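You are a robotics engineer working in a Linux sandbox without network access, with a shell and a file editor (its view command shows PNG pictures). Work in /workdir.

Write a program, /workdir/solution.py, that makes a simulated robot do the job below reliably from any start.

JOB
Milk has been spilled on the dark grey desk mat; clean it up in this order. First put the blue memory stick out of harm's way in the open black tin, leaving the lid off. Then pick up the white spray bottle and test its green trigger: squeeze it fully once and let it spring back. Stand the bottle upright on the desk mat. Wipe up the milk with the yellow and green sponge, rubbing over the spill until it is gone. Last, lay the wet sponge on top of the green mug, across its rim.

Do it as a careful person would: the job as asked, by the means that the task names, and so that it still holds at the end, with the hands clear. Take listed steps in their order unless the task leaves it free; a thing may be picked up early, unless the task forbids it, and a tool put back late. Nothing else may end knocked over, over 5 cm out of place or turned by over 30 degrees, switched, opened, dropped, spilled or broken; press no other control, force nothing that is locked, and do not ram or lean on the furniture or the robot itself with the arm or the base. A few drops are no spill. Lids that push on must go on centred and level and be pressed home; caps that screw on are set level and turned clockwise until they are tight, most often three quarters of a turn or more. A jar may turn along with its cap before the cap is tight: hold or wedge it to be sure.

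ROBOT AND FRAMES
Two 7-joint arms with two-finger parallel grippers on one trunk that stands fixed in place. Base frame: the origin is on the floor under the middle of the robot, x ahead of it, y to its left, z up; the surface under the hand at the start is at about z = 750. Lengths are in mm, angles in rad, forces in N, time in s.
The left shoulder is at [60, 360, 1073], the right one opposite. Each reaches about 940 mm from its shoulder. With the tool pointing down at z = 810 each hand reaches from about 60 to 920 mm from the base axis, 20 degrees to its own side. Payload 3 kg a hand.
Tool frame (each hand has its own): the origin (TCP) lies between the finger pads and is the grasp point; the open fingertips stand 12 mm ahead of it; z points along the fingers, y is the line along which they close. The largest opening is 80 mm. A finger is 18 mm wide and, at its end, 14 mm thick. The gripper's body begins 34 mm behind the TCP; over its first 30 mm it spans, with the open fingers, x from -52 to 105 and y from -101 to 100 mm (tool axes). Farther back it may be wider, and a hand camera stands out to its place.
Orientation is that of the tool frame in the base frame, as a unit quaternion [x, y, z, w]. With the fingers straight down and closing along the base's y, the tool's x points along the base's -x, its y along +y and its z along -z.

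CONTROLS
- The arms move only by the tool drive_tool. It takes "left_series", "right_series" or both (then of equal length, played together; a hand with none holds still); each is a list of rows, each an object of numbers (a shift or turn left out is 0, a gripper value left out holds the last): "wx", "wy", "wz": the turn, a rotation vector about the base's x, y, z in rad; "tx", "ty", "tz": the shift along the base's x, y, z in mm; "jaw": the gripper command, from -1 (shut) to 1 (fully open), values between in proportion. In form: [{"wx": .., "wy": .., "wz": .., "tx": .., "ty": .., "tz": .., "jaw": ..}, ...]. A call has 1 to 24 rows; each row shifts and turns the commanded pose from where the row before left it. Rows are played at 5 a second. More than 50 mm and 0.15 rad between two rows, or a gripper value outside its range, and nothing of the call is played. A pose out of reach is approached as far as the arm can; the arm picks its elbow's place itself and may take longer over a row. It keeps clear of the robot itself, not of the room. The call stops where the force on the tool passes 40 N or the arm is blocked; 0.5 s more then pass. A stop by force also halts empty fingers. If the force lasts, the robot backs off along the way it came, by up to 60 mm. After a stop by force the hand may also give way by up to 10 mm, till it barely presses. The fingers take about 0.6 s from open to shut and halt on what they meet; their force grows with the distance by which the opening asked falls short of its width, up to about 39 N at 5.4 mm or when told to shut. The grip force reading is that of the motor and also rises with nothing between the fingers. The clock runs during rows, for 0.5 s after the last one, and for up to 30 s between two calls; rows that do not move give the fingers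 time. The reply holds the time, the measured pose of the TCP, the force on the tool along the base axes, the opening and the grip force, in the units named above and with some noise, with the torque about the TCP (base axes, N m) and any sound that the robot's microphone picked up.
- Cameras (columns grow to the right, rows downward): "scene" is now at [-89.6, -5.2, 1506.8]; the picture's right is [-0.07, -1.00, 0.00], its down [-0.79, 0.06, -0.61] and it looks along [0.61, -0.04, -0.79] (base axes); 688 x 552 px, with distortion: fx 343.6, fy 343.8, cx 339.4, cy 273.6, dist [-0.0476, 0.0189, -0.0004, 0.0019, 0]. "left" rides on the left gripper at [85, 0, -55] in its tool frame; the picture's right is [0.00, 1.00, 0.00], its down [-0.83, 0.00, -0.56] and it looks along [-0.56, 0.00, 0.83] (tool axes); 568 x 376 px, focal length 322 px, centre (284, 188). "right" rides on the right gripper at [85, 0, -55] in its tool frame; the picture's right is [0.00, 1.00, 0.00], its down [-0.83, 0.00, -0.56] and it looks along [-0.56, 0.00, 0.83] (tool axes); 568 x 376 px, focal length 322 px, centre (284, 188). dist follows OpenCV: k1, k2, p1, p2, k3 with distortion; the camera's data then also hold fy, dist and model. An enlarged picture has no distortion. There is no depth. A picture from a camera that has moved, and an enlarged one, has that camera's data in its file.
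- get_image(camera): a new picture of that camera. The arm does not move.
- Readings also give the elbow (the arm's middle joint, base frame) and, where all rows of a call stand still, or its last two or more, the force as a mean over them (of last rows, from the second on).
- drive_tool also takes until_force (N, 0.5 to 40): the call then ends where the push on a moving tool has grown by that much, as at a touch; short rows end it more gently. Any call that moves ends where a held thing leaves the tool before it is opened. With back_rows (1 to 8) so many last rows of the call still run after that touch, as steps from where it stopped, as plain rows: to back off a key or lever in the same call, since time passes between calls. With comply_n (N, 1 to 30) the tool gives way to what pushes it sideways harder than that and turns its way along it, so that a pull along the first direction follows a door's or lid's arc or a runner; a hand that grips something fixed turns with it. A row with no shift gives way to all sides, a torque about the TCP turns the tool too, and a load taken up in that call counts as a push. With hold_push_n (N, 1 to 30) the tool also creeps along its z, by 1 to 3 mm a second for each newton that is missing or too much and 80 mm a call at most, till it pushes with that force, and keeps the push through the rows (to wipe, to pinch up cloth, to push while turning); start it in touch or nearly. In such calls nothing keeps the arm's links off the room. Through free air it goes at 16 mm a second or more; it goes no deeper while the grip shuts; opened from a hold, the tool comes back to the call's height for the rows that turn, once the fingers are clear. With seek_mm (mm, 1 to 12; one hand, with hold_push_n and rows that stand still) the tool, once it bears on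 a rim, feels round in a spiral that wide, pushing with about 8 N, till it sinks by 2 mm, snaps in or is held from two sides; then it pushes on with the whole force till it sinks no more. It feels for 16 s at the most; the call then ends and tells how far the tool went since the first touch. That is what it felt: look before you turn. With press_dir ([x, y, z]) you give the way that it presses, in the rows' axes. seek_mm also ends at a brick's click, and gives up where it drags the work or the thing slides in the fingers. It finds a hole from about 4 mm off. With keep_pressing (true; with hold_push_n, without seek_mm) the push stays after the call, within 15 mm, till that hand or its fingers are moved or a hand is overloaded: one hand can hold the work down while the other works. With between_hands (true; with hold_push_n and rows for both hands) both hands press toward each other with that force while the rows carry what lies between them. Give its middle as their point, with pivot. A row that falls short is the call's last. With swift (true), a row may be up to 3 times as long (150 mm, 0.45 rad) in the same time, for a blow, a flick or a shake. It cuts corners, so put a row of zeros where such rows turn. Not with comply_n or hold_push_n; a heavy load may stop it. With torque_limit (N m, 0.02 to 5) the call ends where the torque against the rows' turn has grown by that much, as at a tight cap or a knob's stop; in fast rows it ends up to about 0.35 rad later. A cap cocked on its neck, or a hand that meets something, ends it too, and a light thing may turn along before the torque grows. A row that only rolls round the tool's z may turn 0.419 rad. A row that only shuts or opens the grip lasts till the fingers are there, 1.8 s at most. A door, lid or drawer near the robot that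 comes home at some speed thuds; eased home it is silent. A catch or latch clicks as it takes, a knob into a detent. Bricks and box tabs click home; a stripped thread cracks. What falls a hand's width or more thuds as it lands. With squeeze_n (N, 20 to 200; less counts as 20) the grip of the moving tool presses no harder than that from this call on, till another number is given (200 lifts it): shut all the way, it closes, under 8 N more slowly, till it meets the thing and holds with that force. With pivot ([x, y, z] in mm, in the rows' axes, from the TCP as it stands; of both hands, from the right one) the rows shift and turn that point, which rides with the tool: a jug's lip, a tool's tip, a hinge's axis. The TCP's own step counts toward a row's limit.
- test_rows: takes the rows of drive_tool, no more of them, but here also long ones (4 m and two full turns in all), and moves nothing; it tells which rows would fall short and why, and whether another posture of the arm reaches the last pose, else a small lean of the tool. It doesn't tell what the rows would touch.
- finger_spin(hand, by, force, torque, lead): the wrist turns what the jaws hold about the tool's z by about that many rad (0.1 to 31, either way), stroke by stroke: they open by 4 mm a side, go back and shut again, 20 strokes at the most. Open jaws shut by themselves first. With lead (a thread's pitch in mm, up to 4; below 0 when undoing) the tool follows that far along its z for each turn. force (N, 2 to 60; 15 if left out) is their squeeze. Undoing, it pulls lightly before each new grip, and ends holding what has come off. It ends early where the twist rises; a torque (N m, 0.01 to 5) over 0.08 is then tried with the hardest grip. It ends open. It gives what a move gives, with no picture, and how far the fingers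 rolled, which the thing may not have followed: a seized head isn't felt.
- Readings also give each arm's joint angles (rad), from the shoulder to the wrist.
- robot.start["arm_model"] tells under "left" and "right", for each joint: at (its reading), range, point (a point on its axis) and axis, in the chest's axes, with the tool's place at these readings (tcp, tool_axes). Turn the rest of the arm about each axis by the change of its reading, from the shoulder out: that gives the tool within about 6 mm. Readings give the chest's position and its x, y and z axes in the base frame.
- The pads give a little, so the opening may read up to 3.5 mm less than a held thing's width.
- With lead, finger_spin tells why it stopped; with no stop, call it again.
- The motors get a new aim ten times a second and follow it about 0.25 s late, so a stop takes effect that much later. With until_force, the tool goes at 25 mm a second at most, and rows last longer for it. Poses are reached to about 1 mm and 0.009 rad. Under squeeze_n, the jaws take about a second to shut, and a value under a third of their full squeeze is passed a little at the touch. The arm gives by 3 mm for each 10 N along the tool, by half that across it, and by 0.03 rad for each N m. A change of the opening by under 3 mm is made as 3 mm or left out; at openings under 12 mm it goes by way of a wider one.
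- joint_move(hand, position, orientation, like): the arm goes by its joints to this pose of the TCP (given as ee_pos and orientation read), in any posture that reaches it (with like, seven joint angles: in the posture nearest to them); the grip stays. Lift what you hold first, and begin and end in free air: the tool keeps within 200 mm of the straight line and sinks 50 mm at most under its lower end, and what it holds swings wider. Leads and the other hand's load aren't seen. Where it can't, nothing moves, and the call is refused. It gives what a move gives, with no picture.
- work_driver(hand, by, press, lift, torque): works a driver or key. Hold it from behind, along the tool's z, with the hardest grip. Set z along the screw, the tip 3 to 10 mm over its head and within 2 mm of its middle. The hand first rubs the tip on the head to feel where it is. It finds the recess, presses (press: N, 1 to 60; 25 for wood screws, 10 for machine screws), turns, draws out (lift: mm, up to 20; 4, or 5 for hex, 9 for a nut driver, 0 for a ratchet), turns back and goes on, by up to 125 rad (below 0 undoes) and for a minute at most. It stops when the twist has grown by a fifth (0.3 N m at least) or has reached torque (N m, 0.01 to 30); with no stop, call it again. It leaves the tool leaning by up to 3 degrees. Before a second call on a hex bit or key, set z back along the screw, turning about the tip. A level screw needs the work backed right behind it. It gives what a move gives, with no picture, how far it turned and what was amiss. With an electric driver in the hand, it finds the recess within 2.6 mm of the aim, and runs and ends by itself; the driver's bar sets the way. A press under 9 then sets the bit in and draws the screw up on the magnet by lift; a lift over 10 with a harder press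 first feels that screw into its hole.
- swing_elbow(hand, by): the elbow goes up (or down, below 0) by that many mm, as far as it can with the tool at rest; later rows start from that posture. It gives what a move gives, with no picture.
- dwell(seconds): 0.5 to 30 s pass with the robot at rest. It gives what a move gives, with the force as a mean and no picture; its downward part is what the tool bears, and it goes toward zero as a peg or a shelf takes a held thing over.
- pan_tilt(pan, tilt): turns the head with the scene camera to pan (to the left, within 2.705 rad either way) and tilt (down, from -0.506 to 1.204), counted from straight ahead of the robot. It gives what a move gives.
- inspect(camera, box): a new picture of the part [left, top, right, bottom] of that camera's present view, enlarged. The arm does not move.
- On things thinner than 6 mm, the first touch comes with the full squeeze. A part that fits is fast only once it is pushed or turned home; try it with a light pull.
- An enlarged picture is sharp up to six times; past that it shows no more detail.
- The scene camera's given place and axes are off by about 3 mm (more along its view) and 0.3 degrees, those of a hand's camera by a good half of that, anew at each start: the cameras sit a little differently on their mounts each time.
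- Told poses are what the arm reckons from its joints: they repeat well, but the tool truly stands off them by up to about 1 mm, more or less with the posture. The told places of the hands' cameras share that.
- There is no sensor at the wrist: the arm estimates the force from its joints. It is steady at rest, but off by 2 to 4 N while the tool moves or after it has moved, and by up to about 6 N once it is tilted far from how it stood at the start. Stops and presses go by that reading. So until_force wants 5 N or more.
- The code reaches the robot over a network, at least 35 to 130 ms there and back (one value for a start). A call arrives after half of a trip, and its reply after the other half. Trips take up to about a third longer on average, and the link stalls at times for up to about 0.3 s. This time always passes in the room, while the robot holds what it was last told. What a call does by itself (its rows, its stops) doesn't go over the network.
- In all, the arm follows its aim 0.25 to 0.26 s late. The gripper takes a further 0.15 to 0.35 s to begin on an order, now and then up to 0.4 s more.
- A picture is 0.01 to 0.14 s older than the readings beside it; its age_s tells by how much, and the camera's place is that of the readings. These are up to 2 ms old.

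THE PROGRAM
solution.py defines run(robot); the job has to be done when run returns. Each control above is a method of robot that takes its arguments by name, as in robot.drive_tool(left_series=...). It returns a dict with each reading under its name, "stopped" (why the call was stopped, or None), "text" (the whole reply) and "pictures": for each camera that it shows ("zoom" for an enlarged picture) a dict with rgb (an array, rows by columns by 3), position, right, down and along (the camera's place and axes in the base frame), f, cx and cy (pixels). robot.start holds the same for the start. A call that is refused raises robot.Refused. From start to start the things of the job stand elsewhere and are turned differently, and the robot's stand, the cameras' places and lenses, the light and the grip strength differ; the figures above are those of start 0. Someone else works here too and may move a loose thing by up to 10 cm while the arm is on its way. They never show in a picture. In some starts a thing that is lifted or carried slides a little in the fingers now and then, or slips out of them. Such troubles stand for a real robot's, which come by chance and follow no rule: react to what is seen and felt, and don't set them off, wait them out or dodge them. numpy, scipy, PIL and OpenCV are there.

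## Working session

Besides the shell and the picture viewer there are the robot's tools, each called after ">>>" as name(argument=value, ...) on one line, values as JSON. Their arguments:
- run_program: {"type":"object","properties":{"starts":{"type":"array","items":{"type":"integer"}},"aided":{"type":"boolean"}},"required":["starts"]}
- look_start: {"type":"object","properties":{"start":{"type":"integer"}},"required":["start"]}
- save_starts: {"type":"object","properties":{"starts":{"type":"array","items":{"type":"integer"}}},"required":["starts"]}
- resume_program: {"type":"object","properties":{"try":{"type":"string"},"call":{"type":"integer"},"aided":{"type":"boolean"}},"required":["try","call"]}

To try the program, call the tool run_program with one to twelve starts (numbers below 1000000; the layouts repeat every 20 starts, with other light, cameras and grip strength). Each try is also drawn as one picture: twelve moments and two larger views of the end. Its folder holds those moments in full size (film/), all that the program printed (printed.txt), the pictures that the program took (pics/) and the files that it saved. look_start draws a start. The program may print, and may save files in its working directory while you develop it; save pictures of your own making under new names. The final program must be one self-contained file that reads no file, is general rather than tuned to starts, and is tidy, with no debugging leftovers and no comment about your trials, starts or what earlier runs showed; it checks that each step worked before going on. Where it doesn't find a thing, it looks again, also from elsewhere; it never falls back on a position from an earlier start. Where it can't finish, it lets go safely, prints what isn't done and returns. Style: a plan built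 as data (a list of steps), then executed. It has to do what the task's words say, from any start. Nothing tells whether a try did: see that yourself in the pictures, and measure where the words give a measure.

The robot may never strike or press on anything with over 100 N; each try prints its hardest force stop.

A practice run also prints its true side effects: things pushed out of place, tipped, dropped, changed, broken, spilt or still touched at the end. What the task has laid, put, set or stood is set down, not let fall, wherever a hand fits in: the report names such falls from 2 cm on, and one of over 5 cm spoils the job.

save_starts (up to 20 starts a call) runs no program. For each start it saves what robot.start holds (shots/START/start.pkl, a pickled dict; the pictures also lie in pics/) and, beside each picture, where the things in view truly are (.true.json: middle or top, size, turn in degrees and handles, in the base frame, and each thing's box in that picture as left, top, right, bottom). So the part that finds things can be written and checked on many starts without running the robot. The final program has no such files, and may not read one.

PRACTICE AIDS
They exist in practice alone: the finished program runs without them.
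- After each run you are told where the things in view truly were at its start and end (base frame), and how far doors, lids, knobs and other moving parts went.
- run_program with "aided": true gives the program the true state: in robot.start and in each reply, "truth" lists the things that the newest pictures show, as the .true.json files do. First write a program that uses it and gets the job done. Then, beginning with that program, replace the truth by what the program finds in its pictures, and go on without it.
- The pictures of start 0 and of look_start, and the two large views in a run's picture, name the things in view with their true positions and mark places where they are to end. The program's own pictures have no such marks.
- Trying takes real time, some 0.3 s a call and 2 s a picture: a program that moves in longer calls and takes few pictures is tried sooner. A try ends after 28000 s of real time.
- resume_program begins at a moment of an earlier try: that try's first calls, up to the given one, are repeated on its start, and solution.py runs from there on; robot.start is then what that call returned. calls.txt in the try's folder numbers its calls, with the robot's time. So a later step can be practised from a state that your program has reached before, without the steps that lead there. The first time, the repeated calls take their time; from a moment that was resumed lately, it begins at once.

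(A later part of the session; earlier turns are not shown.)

```bash
cd /workdir && cut -c1-190 runs/015_start8/log.txt | head -120
```

```text
  0 ===== look_round 0.0 cpu 0
  1 TRIGGER -0.0
  6 corner [ 364.6 -320.9    0. ] ev 0.95 17628 [0.6 5.1 0. ]
  6 choose [0] [ 394.6 -544.9 1150. ] z [   0.    0. -100.] room 112 [-0.5 -0.6 -0.   2.4 -0.   1.3 -0.5]
 10 corner [ 363.1 -330.1    0. ] ev 0.83 34257 [-0.9 -4.1  0. ]
 10 find bottle None ev 0.66 24365 [ 474.4 -430.3  750. ] 160  err [-2.   1.6  0. ] 0.2
 10 find mug None ev 0.74 18373 [ 669.7 -437.4  750. ] 89  err [3.7 4.6 0. ] -1.0
 10 find sponge None ev 0.84 6638 [ 601.6 -271.5  770. ] -89  err [1.6 8.5 0. ] 1.5
 10 find tin None ev 0.71 16095 [ 493.6 -575.6  750. ] -145  err [-2.4 -0.6  0. ] 0.8
 10 find stick None ev 0.36 2129 [ 649.  -668.8  754. ] 80  err [ 1.  -1.8  0. ] 5.0
 12 corner [ 361.7 -322.4    0. ] ev 0.97 17086 [-2.3  3.6  0. ]
 12 milk 569 926 [58. 26.] [118.  94.]
 12 ===== stow_stick 16.5 cpu 6
 13 choose [5] [ 651. -657.  764.] z [   0.    0. -100.] room 25 [-0.5  0.6 -0.   1.8 -0.   0.8 -1.9]
 17 find stick 30 ev 0.93 1049 [ 648.1 -668.9  754. ] 75  err [ 0.1 -1.9  0. ] 0.4
 21 down stick [ 0.5  0.3 -0.6] ev 0.87 926 grip at [15.   1.5 10. ]
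 23 take stick 17.3 24.5
 25 load right stick ev 0.95 947 shift [ 0.7  2.7 -1.1] turn [ 3.8 -1.  -0. ] err [ 0.2  1.5 -0.8] -0.6
 25 choose [216] [ 483.3 -582.8  769.5] z [   0.    0. -100.] room 39 [-1.6  0.7  1.1  2.4 -1.   0.7 -3.5]
 31 find tin 30 ev 0.76 7104 [ 496.2 -573.2  750. ] -146  err [0.2 1.8 0. ] 0.1
 34 release stick [ 485.6 -580.3  768.4] [ 496.  -573.2  757.9] [-0.4, 2.3, -0.1]
 37 find tin 10 ev 0.79 8966 [ 495.6 -571.9  750. ] 34  err [0.6 2.1 0. ] -0.3
 37 find stick 30 ev 0.93 1062 [ 496.8 -568.2  758. ] -145  err [-0.2  0.8  0. ] 0.6
 37 ===== squeeze_trigger 45.4 cpu 9
 38 choose [0] [ 474.4 -430.3 1000. ] z [   0.    0. -100.] room 248 [-0.2 -0.4 -0.   2.4 -0.   1.1  0.2]
 44 find bottle 30 ev 1.08 5760 [ 472.9 -431.4  750. ] 161  err [-3.4  0.4  0. ] 0.7
 48 down bottle [ 0.5 -0.1  0. ] ev 2.83 330 grip at [  0.   0. 250.]
 50 take bottle 23.9 24.1
 52 load right bottle ev 2.59 809 shift [ 4.2 -1.4 -2.6] turn [0. 0. 0.] err [ 1.3 -1.7 -2.6] -0.2
 52 route [  37.2   74.6 1046.6] 146 [  28.   221.5 1045.8] 148 [ 101.7  346.  1045.1] 180
 56 load right bottle ev 2.86 814 shift [-0.4  0.   0.6] turn [0. 0. 0.] err [ 0.8 -0.8 -1.4] -0.1
 58 load left bottle ev 0.67 1959 shift [4.2 0.  5. ] turn [-0.  -2.2  0. ] err [ 5.2 -1.1  3. ] -0.2
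 62 TRIGGER 20.0
 62 ===== release_trigger 86.3 cpu 11
 62 squeeze 51.8 19.2 [-6.1, 1.0, -2.7] [-2.6, 1.8, -5.4] [ 0.1  0.1  0.6  2.1 -0.   1.   0.8]
 64 TRIGGER -0.0
 67 load left bottle ev 0.42 1409 shift [6.8 0.  8.8] turn [-0.  -2.9  0. ] err [13.4 -0.9  7.2] -0.2
 69 ===== stand_bottle 92.9 cpu 11
 70 STOP drive_tool stopped in row 11 (right hand): the force on the tool change [ 464.8   15.9 1006. ] 23.9 24.1
 70 release bottle [ 464.8   15.9 1006. ] [469.3  15.4 753.5] [-2.1, 1.0, -5.4]
 71 MOVED bottle [462.5  16.  755. ] -> [457.5  16.  754. ] 3.14 tilt 0
 73 find bottle 20 ev 1.21 5481 [455.   14.9 754. ] 180  err [-2.5 -1.1  0. ] -0.3
 73 ===== wipe_milk 98.9 cpu 11
 74 choose [0] [ 601.6 -271.5  778. ] z [   0.    0. -100.] room 71 [ 0.2  0.3  0.   2.2 -0.   0.6 -1.4]
 80 find sponge 30 ev 0.99 6444 [ 603.7 -280.5  770. ] 91  err [ 3.7 -0.5  0. ] 1.0
 84 down sponge [-0.6  0.1  0.6] ev 0.96 5754 grip at [0. 0. 8.]
 86 take sponge 34.9 9.4
 87 choose [0] [ 613.1 -270.1  860. ] z [   0.    0. -100.] room 45 [ 0.2  0.4 -0.   2.2  0.   0.6  1.7]
 90 corner [ 361.8 -322.     0. ] ev 0.98 17064 [-2.2  4.   0. ]
 90 milk 754 1878 [58. 26.] [288. 414.]
 90 choose [0] [ 451.1 -268.4  775.9] z [   0.    0. -100.] room 14 [ 0.2  0.1  0.   2.7 -0.   0.3  1.8]
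103 SETBACK there is no room for the hand
104 choose [0] [ 393.1 -554.1 1150. ] z [   0.    0. -100.] room 141 [-0.5 -0.6 -0.   2.4 -0.   1.3 -0.5]
108 corner [ 362.3 -329.9    0. ] ev 0.84 33271 [-1.7 -3.9  0. ]
108 find bottle None ev 1.08 10131 [460.6  26.8 754. ] 180  err [ 2.1 10.8  0. ] -0.1
108 find mug None ev 0.82 9538 [ 670.  -431.6  750. ] 88  err [ 4.  10.4  0. ] -1.5
108 find tin None ev 0.52 18097 [ 389.9 -285.2  754. ] -87  err [-105.1  288.8    4. ] 58.5
108 find stick None ev 0.53 2110 [ 481.9 -582.4  754. ] -85  err [-15.1 -13.4  -4. ] 61.3
108 choose [0] [ 612.3 -269.9  860. ] z [   0.    0. -100.] room 45 [ 0.2  0.4  0.   2.2 -0.   0.6  1.7]
111 corner [ 361.6 -322.5    0. ] ev 0.97 17124 [-2.4  3.5  0. ]
111 milk 754 963 [130. 376.] [288. 414.]
111 SETBACK there is no room for the hand
112 choose [0] [ 392.3 -553.9 1150. ] z [   0.    0. -100.] room 141 [-0.5 -0.6 -0.   2.4 -0.   1.3 -0.5]
116 corner [ 362.5 -330.2    0. ] ev 0.85 32884 [-1.5 -4.2  0. ]
116 find bottle None ev 1.09 10010 [460.7  26.8 754. ] 180  err [ 2.2 10.8  0. ] -0.1
116 find mug None ev 0.82 9527 [ 670.3 -432.3  750. ] 89  err [4.3 9.7 0. ] -0.8
116 find tin None ev 0.52 17985 [ 390.8 -286.3  754. ] -87  err [-104.2  287.7    4. ] 58.8
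116 find stick None ev 0.50 1810 [ 479.  -566.5  754. ] -152  err [-18.    2.5  -4. ] -5.8
116 choose [0] [ 612.5 -270.2  860. ] z [   0.    0. -100.] room 45 [ 0.2  0.4 -0.   2.2  0.   0.6  1.7]
119 corner [ 362.1 -322.2    0. ] ev 0.98 17122 [-1.9  3.8  0. ]
119 milk 754 963 [130. 376.] [288. 414.]
119 SETBACK there is no room for the hand
120 choose [0] [ 392.5 -554.2 1150. ] z [   0.    0. -100.] room 141 [-0.5 -0.6 -0.   2.4 -0.   1.3 -0.5]
124 corner [ 362.1 -330.2    0. ] ev 0.84 33041 [-1.9 -4.2  0. ]
124 find bottle None ev 1.09 9987 [461.1  26.5 754. ] 180  err [ 2.6 10.5  0. ] -0.2
124 find mug None ev 0.82 9461 [ 670.7 -431.8  750. ] 92  err [ 4.7 10.2  0. ] 2.1
124 find tin None ev 0.51 18043 [ 390.2 -285.6  754. ] -88  err [-104.8  288.4    4. ] 58.2
124 find stick None ev 0.53 1729 [ 480.3 -565.7  754. ] -157  err [-16.7   3.3  -4. ] -11.2
124 choose [0] [ 612.1 -270.2  860. ] z [   0.    0. -100.] room 45 [ 0.2  0.4 -0.   2.2  0.   0.6  1.7]
127 corner [ 361.8 -322.5    0. ] ev 0.98 17101 [-2.2  3.5  0. ]
127 milk 754 963 [130. 376.] [288. 414.]
127 SETBACK there is no room for the hand
128 choose [0] [ 392.1 -554.2 1150. ] z [   0.    0. -100.] room 141 [-0.5 -0.6  0.   2.4  0.   1.3 -0.5]
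132 corner [ 361.9 -330.     0. ] ev 0.84 32948 [-2.1 -4.   0. ]
132 find bottle None ev 1.11 9976 [460.8  26.6 754. ] 180  err [ 2.3 10.7  0. ] -0.1
132 find mug None ev 0.83 9496 [ 670.9 -432.1  750. ] 92  err [4.9 9.9 0. ] 1.6
132 find tin None ev 0.51 18010 [ 390.2 -286.1  754. ] -87  err [-104.8  287.9    4. ] 59.4
132 find stick None ev 0.54 1781 [ 480.4 -565.2  754. ] -155  err [-16.6   3.8  -4. ] -9.1
132 choose [0] [ 611.9 -270.   860. ] z [   0.    0. -100.] room 45 [ 0.2  0.4  0.   2.2 -0.   0.6  1.7]
135 corner [ 362.1 -322.4    0. ] ev 0.98 17085 [-1.9  3.6  0. ]
135 milk 754 963 [130. 376.] [288. 414.]
135 SETBACK there is no room for the hand
136 choose [0] [ 391.9 -554.  1150. ] z [   0.    0. -100.] room 141 [-0.5 -0.6  0.   2.4  0.   1.3 -0.5]
140 corner [ 362.2 -330.4    0. ] ev 0.83 33191 [-1.8 -4.4  0. ]
140 find bottle None ev 1.08 10036 [460.1  26.5 754. ] 180  err [ 1.6 10.5  0. ] -0.4
140 find mug None ev 0.81 9553 [ 669.6 -431.9  750. ] 86  err [ 3.6 10.1  0. ] -4.0
140 find tin None ev 0.50 18021 [ 389.5 -286.   754. ] -87  err [-105.5  288.     4. ] 59.3
140 find stick None ev 0.52 1793 [ 478.8 -566.3  754. ] -155  err [-18.2   2.7  -4. ] -9.5
140 choose [0] [ 612.2 -270.4  860. ] z [   0.    0. -100.] room 45 [ 0.2  0.4 -0.   2.2  0.   0.6  1.7]
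143 corner [ 361.9 -322.2    0. ] ev 0.98 17101 [-2.1  3.8  0. ]
143 milk 754 963 [130. 376.] [288. 414.]
143 SETBACK there is no room for the hand
144 choose [0] [ 392.2 -554.4 1150. ] z [   0.    0. -100.] room 141 [-0.5 -0.6  0.   2.4  0.   1.3 -0.5]
148 corner [ 362.4 -330.5    0. ] ev 0.84 32892 [-1.6 -4.5  0. ]
148 find bottle None ev 1.09 10005 [460.7  26.5 754. ] 180  err [ 2.2 10.5  0. ] -0.2
148 find mug None ev 0.81 9548 [ 670.3 -432.5  750. ] 89  err [4.3 9.5 0. ] -1.4
148 find tin None ev 0.51 18041 [ 389.6 -285.7  754. ] -88  err [-105.4  288.3    4. ] 58.1
148 find stick None ev 0.54 2124 [ 481.9 -583.6  754. ] -84  err [-15.1 -14.6  -4. ] 61.8
148 choose [0] [ 612.4 -270.5  860. ] z [   0.    0. -100.] room 45 [ 0.2  0.4 -0.   2.2  0.   0.6  1.7]
151 corner [ 362.2 -322.3    0. ] ev 0.97 17106 [-1.8  3.7  0. ]
151 milk 754 963 [130. 376.] [288. 414.]
151 SETBACK there is no room for the hand
152 choose [0] [ 392.4 -554.5 1150. ] z [   0.    0. -100.] room 141 [-0.5 -0.6  0.   2.4  0.   1.3 -0.5]
156 corner [ 362.9 -330.2    0. ] ev 0.85 32960 [-1.1 -4.2  0. ]
156 find bottle None ev 1.09 10044 [459.9  26.4 754. ] 180  err [ 1.4 10.5  0. ] -0.1
156 find mug None ev 0.81 9551 [ 669.6 -432.8  750. ] 86  err [3.6 9.2 0. ] -4.4
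156 find tin None ev 0.52 18062 [ 390.1 -285.5  754. ] -88  err [-104.9  288.5    4. ] 57.8
156 find stick None ev 0.52 1745 [ 479.3 -566.2  754. ] -158  err [-17.7   2.8  -4. ] -12.2
156 choose [1] [462.9 129.8 850. ] z [   0.    0. -100.] room 24 [ 1.9  1.1 -1.2  1.8  1.2  1.1  1.8]
160 STOP drive_tool stopped in row 17 (right hand): the force on the tool change [464.4 130.4 777.5] 34.9 9.8
```

```bash
cd /workdir && ls && cat build.sh && wc -l src/*.py && cat src/p0_head.py src/p1_arm.py
```

```text
__pycache__
arm.py
build.sh
core.py
dev.py
ev.py
geo.py
kin.py
lg.sh
m.py
mont.py
o0.txt
o1.txt
old
pics
runs
sh.py
shots
solution.py
src
start0
t1.py
t10.py
t11.py
t12.py
t13.py
t14.py
t15.py
t16.py
t2.py
t3.py
t4.py
t5.py
t6.py
t7.py
t8.py
t9.py
tab.py
viz
#!/bin/bash
cd /workdir; cat src/p0_head.py src/p1_arm.py src/p2a_models.py src/p2b_sight.py src/p3_arm.py src/p4_world.py src/p5_steps.py > core.py
if [ "$1" = final ]; then cp core.py solution.py; else cat core.py src/dev_tail.py > solution.py; fi
python -c "import solution" && wc -l core.py
   95 src/dev_tail.py
   66 src/p0_head.py
  141 src/p1_arm.py
   71 src/p2a_models.py
  161 src/p2b_sight.py
  155 src/p3_arm.py
  178 src/p4_world.py
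  436 src/p5_steps.py
 1303 total
"""Clean up spilled milk at a desk with a two-armed robot.

The memory stick goes into the tin, the spray bottle is tested and stood on the mat, the milk is
wiped up and the sponge is laid across the mug. Lengths are in mm, angles in rad, places in the base frame.
"""
from collections import namedtuple
from contextlib import suppress
from copy import copy
from itertools import product

import cv2
import numpy as np
from scipy.optimize import minimize
from scipy.spatial.transform import Rotation

DESK, MAT = 750.0, 754.0
MUG_HEIGHT, TIN_FLOOR, TIN_RIM = 95.0, 4.0, 17.0
UP = np.array([0.0, 0.0, 1.0])


class Setback(Exception):
    """A step did not work out and has to be tried again."""


class Pose(namedtuple("Pose", "pos rot")):
    """Where a thing or a tool is, and its axes as the columns of rot."""

    @property
    def yaw(self):
        return np.arctan2(self.rot[1, 0], self.rot[0, 0])

    def apply(self, points):
        return self.pos + np.asarray(points) @ self.rot.T

    def compose(self, other):
        return Pose(self.apply(other.pos), self.rot @ other.rot)

    def inverse(self):
        return Pose(-self.pos @ self.rot, self.rot.T)

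    def moved(self, step, pivot):
        """This pose turned about a pivot by the last three numbers of step and shifted by the first three."""
        turn = cv2.Rodrigues(np.array(step[3:], float))[0]
        return Pose(pivot + turn @ (self.pos - pivot) + step[:3], turn @ self.rot)


def level(pos, yaw=0.0):
    return Pose(np.array(pos, float), tool_axes(UP, heading(yaw)))


def heading(yaw):
    return np.array([np.cos(yaw), np.sin(yaw), 0.0])


def tool_axes(z, x):
    return np.column_stack([x, np.cross(z, x), z])


def down(yaw, pitch=0.0, roll=0.0):
    """Fingers down with the hand camera on the side of yaw, then leaned about the tool's y and x."""
    return tool_axes(-UP, heading(yaw)) @ Rotation.from_euler("yx", [pitch, roll]).as_matrix()


def wrapped(angle, period=2 * np.pi):
    return (angle + period / 2) % period - period / 2


# ---------------------------------------------------------------- the arms' geometry

SHOULDER = np.array([60.0, -360.0, 1073.0])
MIRROR = np.array([1.0, -1.0, 1.0, 1.0])
LINKS = [(0, 0, 0), (0, 0, -1), (0, 316, 1), (82.5, 0, 1), (-82.5, 384, -1), (0, 0, 1), (88, 0, 1)]
SENSE = np.array([1.0, 1, 1, -1, 1, -1, 1])
ZERO = np.array([0, 0, 0, 0, 0, np.pi, np.pi])
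FLANGE_TO_TCP = 207.0
LOW = np.array([-2.862, -1.728, -2.862, 0.105, -2.862, -0.576, -3.648])
HIGH = np.array([2.862, 1.728, 2.862, 3.037, 2.862, 3.124, 2.077])

# The hull of the right arm as balls (link, x, y, z, radius); link 6 is the tool frame.
HULL = np.array(
    [(1, 0, 0, -65, 64), (1, 0, 0, 0, 72), (1, 0, 0, 65, 64), (2, 0, 0, -230, 65), (2, 0, 0, -155, 62),
     (2, 0, 0, -80, 60), (2, 82, 52, 0, 60), (2, 82, 15, 0, 60), (2, 35, 30, -30, 58),
     (3, 0, 0, 15, 60), (3, 0, 0, 52, 60), (3, -82, 95, 0, 58), (3, -82, 60, 0, 58), (3, -40, 30, 30, 58),
     (4, 0, 0, -250, 56), (4, 0, 0, -215, 56), (4, 0, 35, -180, 50), (4, 0, 68, -150, 42),
     (4, 0, 85, 0, 50), (4, 0, 45, 0, 50),
     (5, 0, 0, 0, 50), (5, 45, 0, 5, 50), (5, 88, -15, 0, 48), (5, 88, 40, 0, 48),
     (6, 0, 0, -128, 47), (6, 0, -55, -122, 32), (6, 0, 55, -122, 32), (6, 85, 0, -57, 22),
     (6, 55, 0, -85, 18), (6, -36, 0, -52, 18), (6, 0, -88, -46, 14), (6, 0, 88, -46, 14)]
    + [(4, x, y, z, 29) for x in (-14, 14) for y, z in ((92, -118), (98, -85), (100, -50))]
    + [(6, 0, y, z, 31) for y in (-72, -36, 0, 36, 72) for z in (-64, -95)], float)


def link_frames(hand, q):
    """The seven link frames, the last being the tool's, for any array of joint angles."""
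    angle = np.asarray(q, float) * SENSE + ZERO
    frame = np.eye(4)
    frame[:3, 3] = SHOULDER
    frames = []
    for i, (a, d, twist) in enumerate(LINKS):
        c, s, flat = np.cos(angle[..., i]), np.sin(angle[..., i]), 1 - abs(twist)
        step = np.zeros(c.shape + (4, 4))
        step[..., :3, 0] = np.stack([c, s * flat, s * twist], -1)
        step[..., :3, 1] = np.stack([-s, c * flat, c * twist], -1)
        step[..., 2], step[..., 3] = (0, -twist, flat, 0), (a, -d * twist, d * flat, 1)
        frame = frame @ step
        frames.append(frame)
    frame[..., :3, 3] += FLANGE_TO_TCP * frame[..., :3, 2]
    frames = np.stack(frames, -3)
    return frames * np.outer(MIRROR, MIRROR) if hand == "left" else frames


def finger_balls(opening):
    return [(0, side * (opening / 2 + out), z, r) for side in (-1, 1) for out, z, r in ((7, 1, 12), (15, -20, 13))]


def hull_balls(hand, q, extra):
    """Centres and radii of the arm's hull, with extra balls (x, y, z, radius) that ride with the tool."""
    table = np.vstack([HULL] + [np.r_[6, ball] for ball in extra])
    local = np.c_[table[:, 1:4], np.ones(len(table))]
    if hand == "left":
        local[:len(HULL)] *= MIRROR
    frames = link_frames(hand, q)[..., table[:, 0].astype(int), :3, :]
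    return np.einsum("...ij,...j->...i", frames, local), table[:, 4]


def block(centre, size, yaw=0.0, rounding=0.0):
    """An obstacle: an upright box whose upright edges may be rounded."""
    return (*centre, size[0] / 2 - rounding, size[1] / 2 - rounding, size[2] / 2, yaw, rounding)


def gap(centres, radii, blocks):
    """The least distance of any of the balls from any of the blocks; below zero they overlap."""
    least = np.inf
    for x, y, z, half_x, half_y, half_z, yaw, rounding in blocks:
        dx, dy, c, s = centres[..., 0] - x, centres[..., 1] - y, np.cos(yaw), np.sin(yaw)
        a, b = abs(c * dx + s * dy) - half_x, abs(c * dy - s * dx) - half_y
        side = np.hypot(np.maximum(a, 0), np.maximum(b, 0)) + np.minimum(np.maximum(a, b), 0) - rounding
        over = abs(centres[..., 2] - z) - half_z
        distance = np.hypot(np.maximum(side, 0), np.maximum(over, 0)) + np.minimum(np.maximum(side, over), 0)
        least = np.minimum(least, (distance - radii).min(-1))
    return least


def reach(hand, q, pos, rot, rounds=3, frozen=()):
    """Joint angles for a tool pose by the least motion from q, as drive_tool finds them, and whether it is reached."""
    q = np.array(q, float)
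    sense = SENSE * (-1 if hand == "left" else 1)
    sense[list(frozen)] = 0
    for left in range(rounds, -1, -1):
        frames = link_frames(hand, q)
        tool = frames[..., 6, :3, :]
        twist = np.cross(tool[..., :3], np.broadcast_to(rot, tool[..., :3].shape), axis=-2).sum(-1) / 2
        error = np.concatenate([(pos - tool[..., 3]) / 300, twist], -1)
        if left:
            axes = frames[..., :3, 2] * sense[:, None]
            jacobian = np.concatenate([np.cross(axes, tool[..., None, :, 3] - frames[..., :3, 3]) / 300, axes], -1)
            square = np.swapaxes(jacobian, -1, -2) @ jacobian + 1e-4 * np.eye(6)
            step = (jacobian @ np.linalg.solve(square, error[..., None]))[..., 0]
            q += step / np.maximum(1, abs(step).max(-1, keepdims=True) / 0.4)
    there = ((tool[..., :3] * rot).sum((-1, -2)) > 2.9) & (np.linalg.norm(error, axis=-1) < 0.005)
    return q, there & (q > LOW + 0.1).all(-1) & (q < HIGH - 0.1).all(-1)


def postures(hand, pos, rot, swivels):
    """Joint angles for each tool pose, with the upper arm turned to the swivel that goes with it."""
    own = pos * (MIRROR[:3] if hand == "left" else 1) - SHOULDER
    q = np.tile([0, 0.3, 0, 2.0, 0, 0.85, 0], (len(pos), 1))
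    q[:, 2] = swivels
    q[:, 0] = np.arctan2(own[:, 1], own[:, 0]) - 0.9 * swivels
    turn = np.swapaxes(link_frames(hand, q)[:, 6, :3, :3], 1, 2) @ rot
    roll = np.arctan2(turn[:, 1, 0] - turn[:, 0, 1], turn[:, 0, 0] + turn[:, 1, 1])
    q[:, 6] = -roll if hand == "left" else roll
    q, _ = reach(hand, q, pos, rot, 14, frozen=[2])
    middle = (LOW[6] + HIGH[6]) / 2
    q[:, 6] = wrapped(q[:, 6] - middle) + middle
    return reach(hand, q, pos, rot, 0)


def route(start, goal, clearance, scale, toll, margin=35.0):
    """Waypoints from start to goal that keep clear, by refining random detours. None if there is no way.

    scale is a sizeable step in each coordinate; toll rates points that are clear but unwelcome."""
    def rate(vias, samples):
        knots = np.concatenate([np.tile(start, (len(vias), 1, 1)), vias, np.tile(goal, (len(vias), 1, 1))], 1)
        share = np.linspace(0, 1, samples)[:, None]
        path = (knots[:, :-1, None] * (1 - share) + knots[:, 1:, None] * share).reshape(len(vias), -1, len(start))
        room = clearance(path)
        length = np.linalg.norm(np.diff(knots, axis=1) / scale, axis=-1).sum(1)
        crowding = np.maximum(0, margin - room) ** 2 / 100 + np.maximum(0, needed + 2 - room) * 3
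        return length + (crowding + toll(path)).mean(1), room.min(1)

    needed = min(0.6 * margin, clearance(start) - 5, clearance(goal) - 5)
    straight = start + np.outer([1 / 3, 2 / 3], goal - start)
    if rate(straight[None], 20)[1][0] >= min(margin, clearance(start) - 2, clearance(goal) - 2):
        return [goal]
    random = np.random.default_rng(0)
    for boldness in (0.5, 1.0, 1.5, 2.0):
        best, spread = straight[None], boldness * np.array([scale, scale])
        for _ in range(14):
            tried = np.concatenate([best, best[random.integers(len(best), size=90)]
                                    + spread * random.normal(size=(90, *straight.shape))])
            best, spread = tried[np.argsort(rate(tried, 10)[0])[:8]], spread * 0.8
        safe = rate(best, 40)[1] >= needed
        if safe.any():
            return [*best[safe.argmax()], goal]
    return None
```

```bash
cd /workdir && cat src/p2a_models.py src/p2b_sight.py
```

```text
# ---------------------------------------------------------------- what the things look like

def brick(x, y, z):
    return np.array(list(product(x, y, z)), float)


def ring(z, half_x, half_y=None, power=1.0):
    """A level outline: an ellipse, or with a power under one a rounded rectangle."""
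    angle = np.linspace(0, 2 * np.pi, 16, endpoint=False)
    c, s = np.cos(angle), np.sin(angle)
    return np.c_[half_x * np.sign(c) * abs(c) ** power, (half_y or half_x) * np.sign(s) * abs(s) ** power, 0 * c + z]


def rounded(z, half_x, half_y, radius):
    angle = np.radians([a + b for a in (0, 90, 180, 270) for b in (1, 30, 60, 89)])
    c, s = np.cos(angle), np.sin(angle)
    return np.c_[np.sign(c) * (half_x - radius) + radius * c, np.sign(s) * (half_y - radius) + radius * s, 0 * c + z]


def slab(profile, half_y):
    return np.array([(x, y, z) for x, z in profile for y in (-half_y, half_y)], float)


def both_fingers(parts, opening):
    return [(colour, (points + (0, opening / 2, 0)) * (1, side, 1)) for colour, points in parts for side in (-1, 1)]


def placed(shape, pose):
    return [(colour, pose.apply(points)) for colour, points in shape]


def points_of(shape):
    return np.vstack([points for _, points in shape])


# A shape is a list of convex parts (colour, corner points). The stick and the sponge have their origin in
# their middle, the others in their foot; x points to the plug, the nozzle or the handle.
STICK = [("blue", brick((-28, 16), (-9, 9), (-3, 4))), ("steel", brick((16, 28), (-6, 6), (-2.3, 2.3)))]
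SPONGE = [("sponge", np.r_[rounded(-16, 45, 30, 6), rounded(16, 45, 30, 6)])]
TIN = [("wood", rounded(0, 59, 41.5, 22)), ("black", np.r_[rounded(0, 45, 27.5, 11), rounded(17, 47, 29.5, 12)])]
MUG = [("green", np.r_[ring(2, 37), ring(95, 39)]), ("grey", ring(95, 38)),
       ("green", slab([(38, 73), (38, 82), (68, 78), (62, 71)], 6)),
       ("green", slab([(68, 78), (62, 71), (64, 42), (77, 55), (70, 34)], 6)),
       ("green", slab([(64, 42), (70, 34), (38, 20), (38, 29)], 6))]
COLLAR = [("trim", np.r_[ring(209, 17), ring(228, 17)]), ("trim", np.r_[ring(228, 11), ring(238, 11)])]
NOZZLE = [("trim", brick((44, 56.5), (-7.7, 7.7), (253, 267.5)))]
TRIGGER = [("trim", slab([(31, 245), (40, 247), (46, 221), (39, 219)], 7)),
           ("trim", slab([(39, 219), (46, 221), (44, 201), (38, 201)], 7))]
BOTTLE = COLLAR + NOZZLE + TRIGGER + [
    ("label", np.r_[ring(4, 52, 28, 0.75), ring(95, 53, 29, 0.75)]),
    ("white", np.r_[ring(95, 53, 29, 0.75), ring(118, 50, 27, 0.8), ring(180, 14)]),
    ("white", np.r_[ring(180, 14), ring(209, 14)]),
    ("white", slab([(-39, 230), (-35, 228), (-18, 239), (-18, 266), (-27, 265), (-33, 257)], 11.5)),
    ("white", slab([(-18, 239), (0, 239), (44, 248), (44, 267), (41, 270), (-18, 266)], 11.5))]
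# The mat's front right corner, with the bare desk along it and the red bar of the mat's logo.
CORNER = [("wood", brick((-11, 200), (-30, 0), (0,))), ("wood", brick((-11, 0), (0, 300), (0,))),
          ("mat", brick((0, 200), (0, 25), (4,))), ("mat", brick((0, 20), (25, 300), (4,))),
          ("red", brick((25, 50), (39, 47), (4,)))]
# In the tool frame: a finger with room to spare, and the side of its tip that faces the hand camera.
FINGER = [("", brick((-10, 10), (0, 15), (-9, 12))),
          ("", np.r_[brick((-10, 10), (3, 17), (-6,)), brick((-12, 12), (8, 30), (-36,))])]
FINGERTIP = [("dark", brick((9,), (0.3, 9.7), (-6.8, 8))), ("light", brick((9,), (9.7, 14.3), (-6.8, 8)))]
BALL = np.r_[ring(0, 1), ring(0.7, 0.7), ring(-0.7, 0.7), [UP, -UP]]

# What stays where it is, as boxes (lowest and highest corner) measured from the mat's front right corner.
ROOM = {"wall": ((16, -900, 0), (900, -468, 2000)), "shelf": ((408, -309, 0), (900, 1300, 910)),
        "monitor": ((415, -520, 1005), (900, 1300, 1400)), "speaker": ((506, -470, 0), (900, -300, 1100)),
        "cable": ((283, -268, 750), (401, -242, 880)), "hub": ((243, -290, 750), (365, -226, 776)),
        "mouse": ((98, 117, 750), (226, 201, 795)), "keyboard": ((195, 240, 750), (380, 800, 788))}


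# ---------------------------------------------------------------- seeing

def colour_evidence(levels):
    """For each colour a map of how much each pixel speaks for it (1 is a clear yes) or against it."""
    def all_of(*terms):
        return np.clip(np.min(terms, 0), -1, 1)

    def ramp(*knots):
        return np.interp(light, *zip(*knots)).astype(np.float32)

    r, g, b = cv2.split(levels)
    light, warm, lush = (r + g + b) / 3, r - b, g - (r + b) / 2
    glare = ramp((5.2, 0), (5.45, 0.13))
    green = all_of((lush - 0.13) / 0.08, (g - r - 0.07) / 0.08, (g - b) / 0.08)
    sponge = np.maximum(green, all_of((lush - 0.22) / 0.08, (light - 3.5) / 0.3, (g - b - 0.3) / 0.1))
    wood = all_of((warm + glare - 0.2) / 0.1, (light - 3.7) / 0.25, -sponge, (0.6 - r + g) / 0.1)
    red = all_of((r - g - 0.5) / 0.15, (b - g + 0.15) / 0.1)
    grey = all_of((0.27 - glare - warm) / 0.1, (warm + 0.35) / 0.1, -green)
    white = all_of(grey, ramp((3.5, -1), (4.0, -0.1), (4.5, 0.1), (4.9, 1)))
    pure, span = all_of((-warm - 0.6) / 0.2, (b - g - 0.3) / 0.1, (b - g - (g - r) / 2) / 0.1), np.ones((15, 15))
    blue = np.maximum(cv2.morphologyEx(pure, cv2.MORPH_CLOSE, span), all_of(cv2.dilate(pure, span), (b - g - 0.1) / 0.1))
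    dark = all_of((cv2.GaussianBlur(light, (0, 0), 10) - light) / 0.2)
    return {"green": green, "trim": 3 * green, "sponge": sponge, "wood": wood, "mat": -wood, "red": 4 * red,
            "grey": np.maximum(grey, np.minimum(sponge, -0.3)), "white": white, "label": np.maximum(white, sponge),
            "blue": blue, "steel": all_of(-wood, -blue, np.maximum(0, light - 3.9) / 0.4), "dark": dark, "light": -dark,
            "black": all_of(-wood, -sponge, np.maximum(0, 4.9 - light) / 0.3) - 8 * np.maximum(red, 0)}


def summed(image, mask):
    """The sum of an image over a mask, and the size of the mask."""
    mask = mask.view(np.uint8)
    return cv2.countNonZero(mask) * np.array([cv2.mean(image, mask)[0], 1])


class View:
    """A picture with its camera, and with what stands in the way in it."""

    def __init__(self, picture, trust):
        self.eye, self.focus, self.trust = np.array(picture["position"]), picture["f"], trust
        self.axes = np.array([picture["right"], picture["down"], picture["along"]])
        self.centre = np.array([picture["cx"], picture["cy"]]) - 0.5
        levels = np.log(cv2.GaussianBlur(picture["rgb"].astype(np.float32), (0, 0), 0.7) + 8)
        self.light, self.evidence = levels.mean(2), colour_evidence(levels)
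        steps = [abs(np.roll(levels, -1, axis) - levels).max(2) for axis in (0, 1)]
        self.edges = [cv2.GaussianBlur(np.tanh(10 * step), (0, 0), 1.0) for step in steps]
        self.hidden_from = np.full_like(self.light, 1e5)

    def project(self, points):
        """The pixels of points, and their depths."""
        local = (points - self.eye) @ self.axes.T
        depth = np.maximum(local[..., 2], 5)
        return self.centre + self.focus * local[..., :2] / depth[..., None], depth

    def outlines(self, parts):
        """Colour, outline in sixteenths of a pixel and distance of each part, from back to front."""
        found = []
        for colour, points in parts:
            pixels, depth = self.project(points)
            distance = np.inf if colour == "wood" else np.linalg.norm(points.mean(0) - self.eye)
            if depth.min() > 5:
                found.append((colour, cv2.convexHull((16 * pixels).astype(np.int32)), distance))
        return sorted(found, key=lambda part: -part[2])

    def behind(self, parts):
        """The same view with these parts standing in the way."""
        view, cover = copy(self), np.full_like(self.light, 1e5)
        for _, outline, distance in self.outlines(parts):
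            cv2.fillConvexPoly(cover, outline, distance, shift=4)
        view.hidden_from = np.minimum(self.hidden_from, cv2.erode(cover, np.ones((5, 5))))
        return view

    def sample(self, image, points):
        """What an image shows at a table of points; zero where they are out of sight."""
        pixels = self.project(points)[0].astype(np.float32)
        seen = cv2.remap(self.hidden_from, pixels, None, cv2.INTER_NEAREST) > np.linalg.norm(points - self.eye, axis=-1)
        return cv2.remap(image, pixels, None, cv2.INTER_LINEAR) * seen

    def rate(self, parts):
        """How parts fit the picture: colour evidence and area in sight, edge evidence and length in sight."""
        outlines = self.outlines(parts)
        corners = np.vstack([outline[:, 0] for _, outline, _ in outlines] or [(-99, -99)]) // 16
        low, high = (np.clip(end, 0, self.light.shape[::-1]) for end in (corners.min(0) - 1, corners.max(0) + 3))
        if (low >= high).any():
            return np.zeros(4)
        window, colours = np.s_[low[1]:high[1], low[0]:high[0]], sorted({part[0] for part in outlines})
        labels = np.zeros((high - low)[::-1], np.uint8)
        for colour, outline, _ in outlines:
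            cv2.fillConvexPoly(labels, outline - 16 * low, colours.index(colour) + 1, shift=4)
        middle = points_of(parts).mean(0)
        seen = self.hidden_from[window] > np.linalg.norm(middle - self.eye)
        colour_fit = sum(summed(self.evidence[colour][window], (labels == number + 1) & seen)
                         for number, colour in enumerate(colours))
        if "wood" in colours:
            labels[labels == colours.index("wood") + 1] = 0
        edge_fit = sum(summed(self.edges[axis][window], (np.roll(labels, -1, axis) != labels) & seen) for axis in (0, 1))
        pixel = self.project(middle)[1] / self.focus
        return np.r_[colour_fit * pixel ** 2, edge_fit * pixel]


def merit(views, shape, pose):
    parts = placed(shape, pose)
    colour, _, edge, length = sum(view.trust * view.rate(parts) for view in views)
    return colour + 10 * edge - 3 * length


def match(views, shape, pose):
    """The mean evidence for a shape at a pose, and how many square mm of it are in sight."""
    colour, area = sum(view.rate(placed(shape, pose)) for view in views)[:2]
    return colour / max(area, 1), area


def refine(views, shape, pose, freedoms, pivot=None, effort=40):
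    """The pose near a given one that fits the views best. Freedoms are steps (shift, turn) that it may take."""
    def shifted(amounts):
        return pose.moved(amounts @ freedoms, pose.pos if pivot is None else pivot)

    simplex = np.r_[np.zeros((1, len(freedoms))), np.eye(len(freedoms))]
    options = dict(initial_simplex=simplex, maxfev=effort * len(freedoms), xatol=0.02, fatol=np.inf)
    return shifted(minimize(lambda amounts: -merit(views, shape, shifted(amounts)), simplex[0],
                            method="Nelder-Mead", options=options).x)


def best_fit(views, shape, poses, freedoms, pivot=None):
    """The best pose that refining any of several guesses leads to."""
    for keep, effort, scale in ((3, 8, 1), (1, 25, 0.5), (1, 40, 0.25)):
        poses = [refine(views, shape, pose, scale * freedoms, pivot, effort) for pose in poses]
        poses = sorted(poses, key=lambda pose: -merit(views, shape, pose))[:keep]
    return poses[0]


def guesses(views, shape, low, high, spacing, yaws, count=8):
    """Poses on a level grid from low to high whose parts fall on the right colours, unlike one another."""
    x, y = np.meshgrid(*(np.arange(low[i], high[i] + 1, spacing) for i in (0, 1)))
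    grid = np.c_[x.ravel(), y.ravel(), np.full(x.size, low[2])]
    votes = np.zeros((len(yaws), len(grid)))
    for (colour, points), (turn, yaw) in product(shape, enumerate(yaws)):
        probes, middle = points[np.linspace(0, len(points) - 1, 7).astype(int)], points.mean(0)
        if colour != "wood":
            probes = middle + 0.6 * (np.r_[probes, [middle]] - middle)
        table = grid[:, None] + level((0, 0, 0), yaw).apply(probes)
        weight = np.prod(np.sort(np.ptp(points, axis=0))[1:]) ** 0.5
        votes[turn] += weight * sum(view.sample(view.evidence[colour], table).mean(1) for view in views)
    poses = []
    for _ in range(count):
        turn, cell = np.unravel_index(votes.argmax(), votes.shape)
        poses.append(level(grid[cell], yaws[turn]))
        close = np.linalg.norm(grid - grid[cell], axis=1) < 3.5 * spacing
        votes[np.ix_(abs(wrapped(yaws - yaws[turn])) < 0.7, close)] = -np.inf
    return poses


def level_freedoms(step):
    return np.diag([step, step, 0, 0, 0, 0.2])[[0, 1, 5]]


def slip_freedoms(tool):
    """How a thing can move between the fingers: along their faces and about the line that joins them."""
    x, y, z = tool.rot.T
    return np.array([np.r_[4 * x, 0, 0, 0], np.r_[4 * z, 0, 0, 0], np.r_[0, 0, 0, 0.06 * y]])
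```

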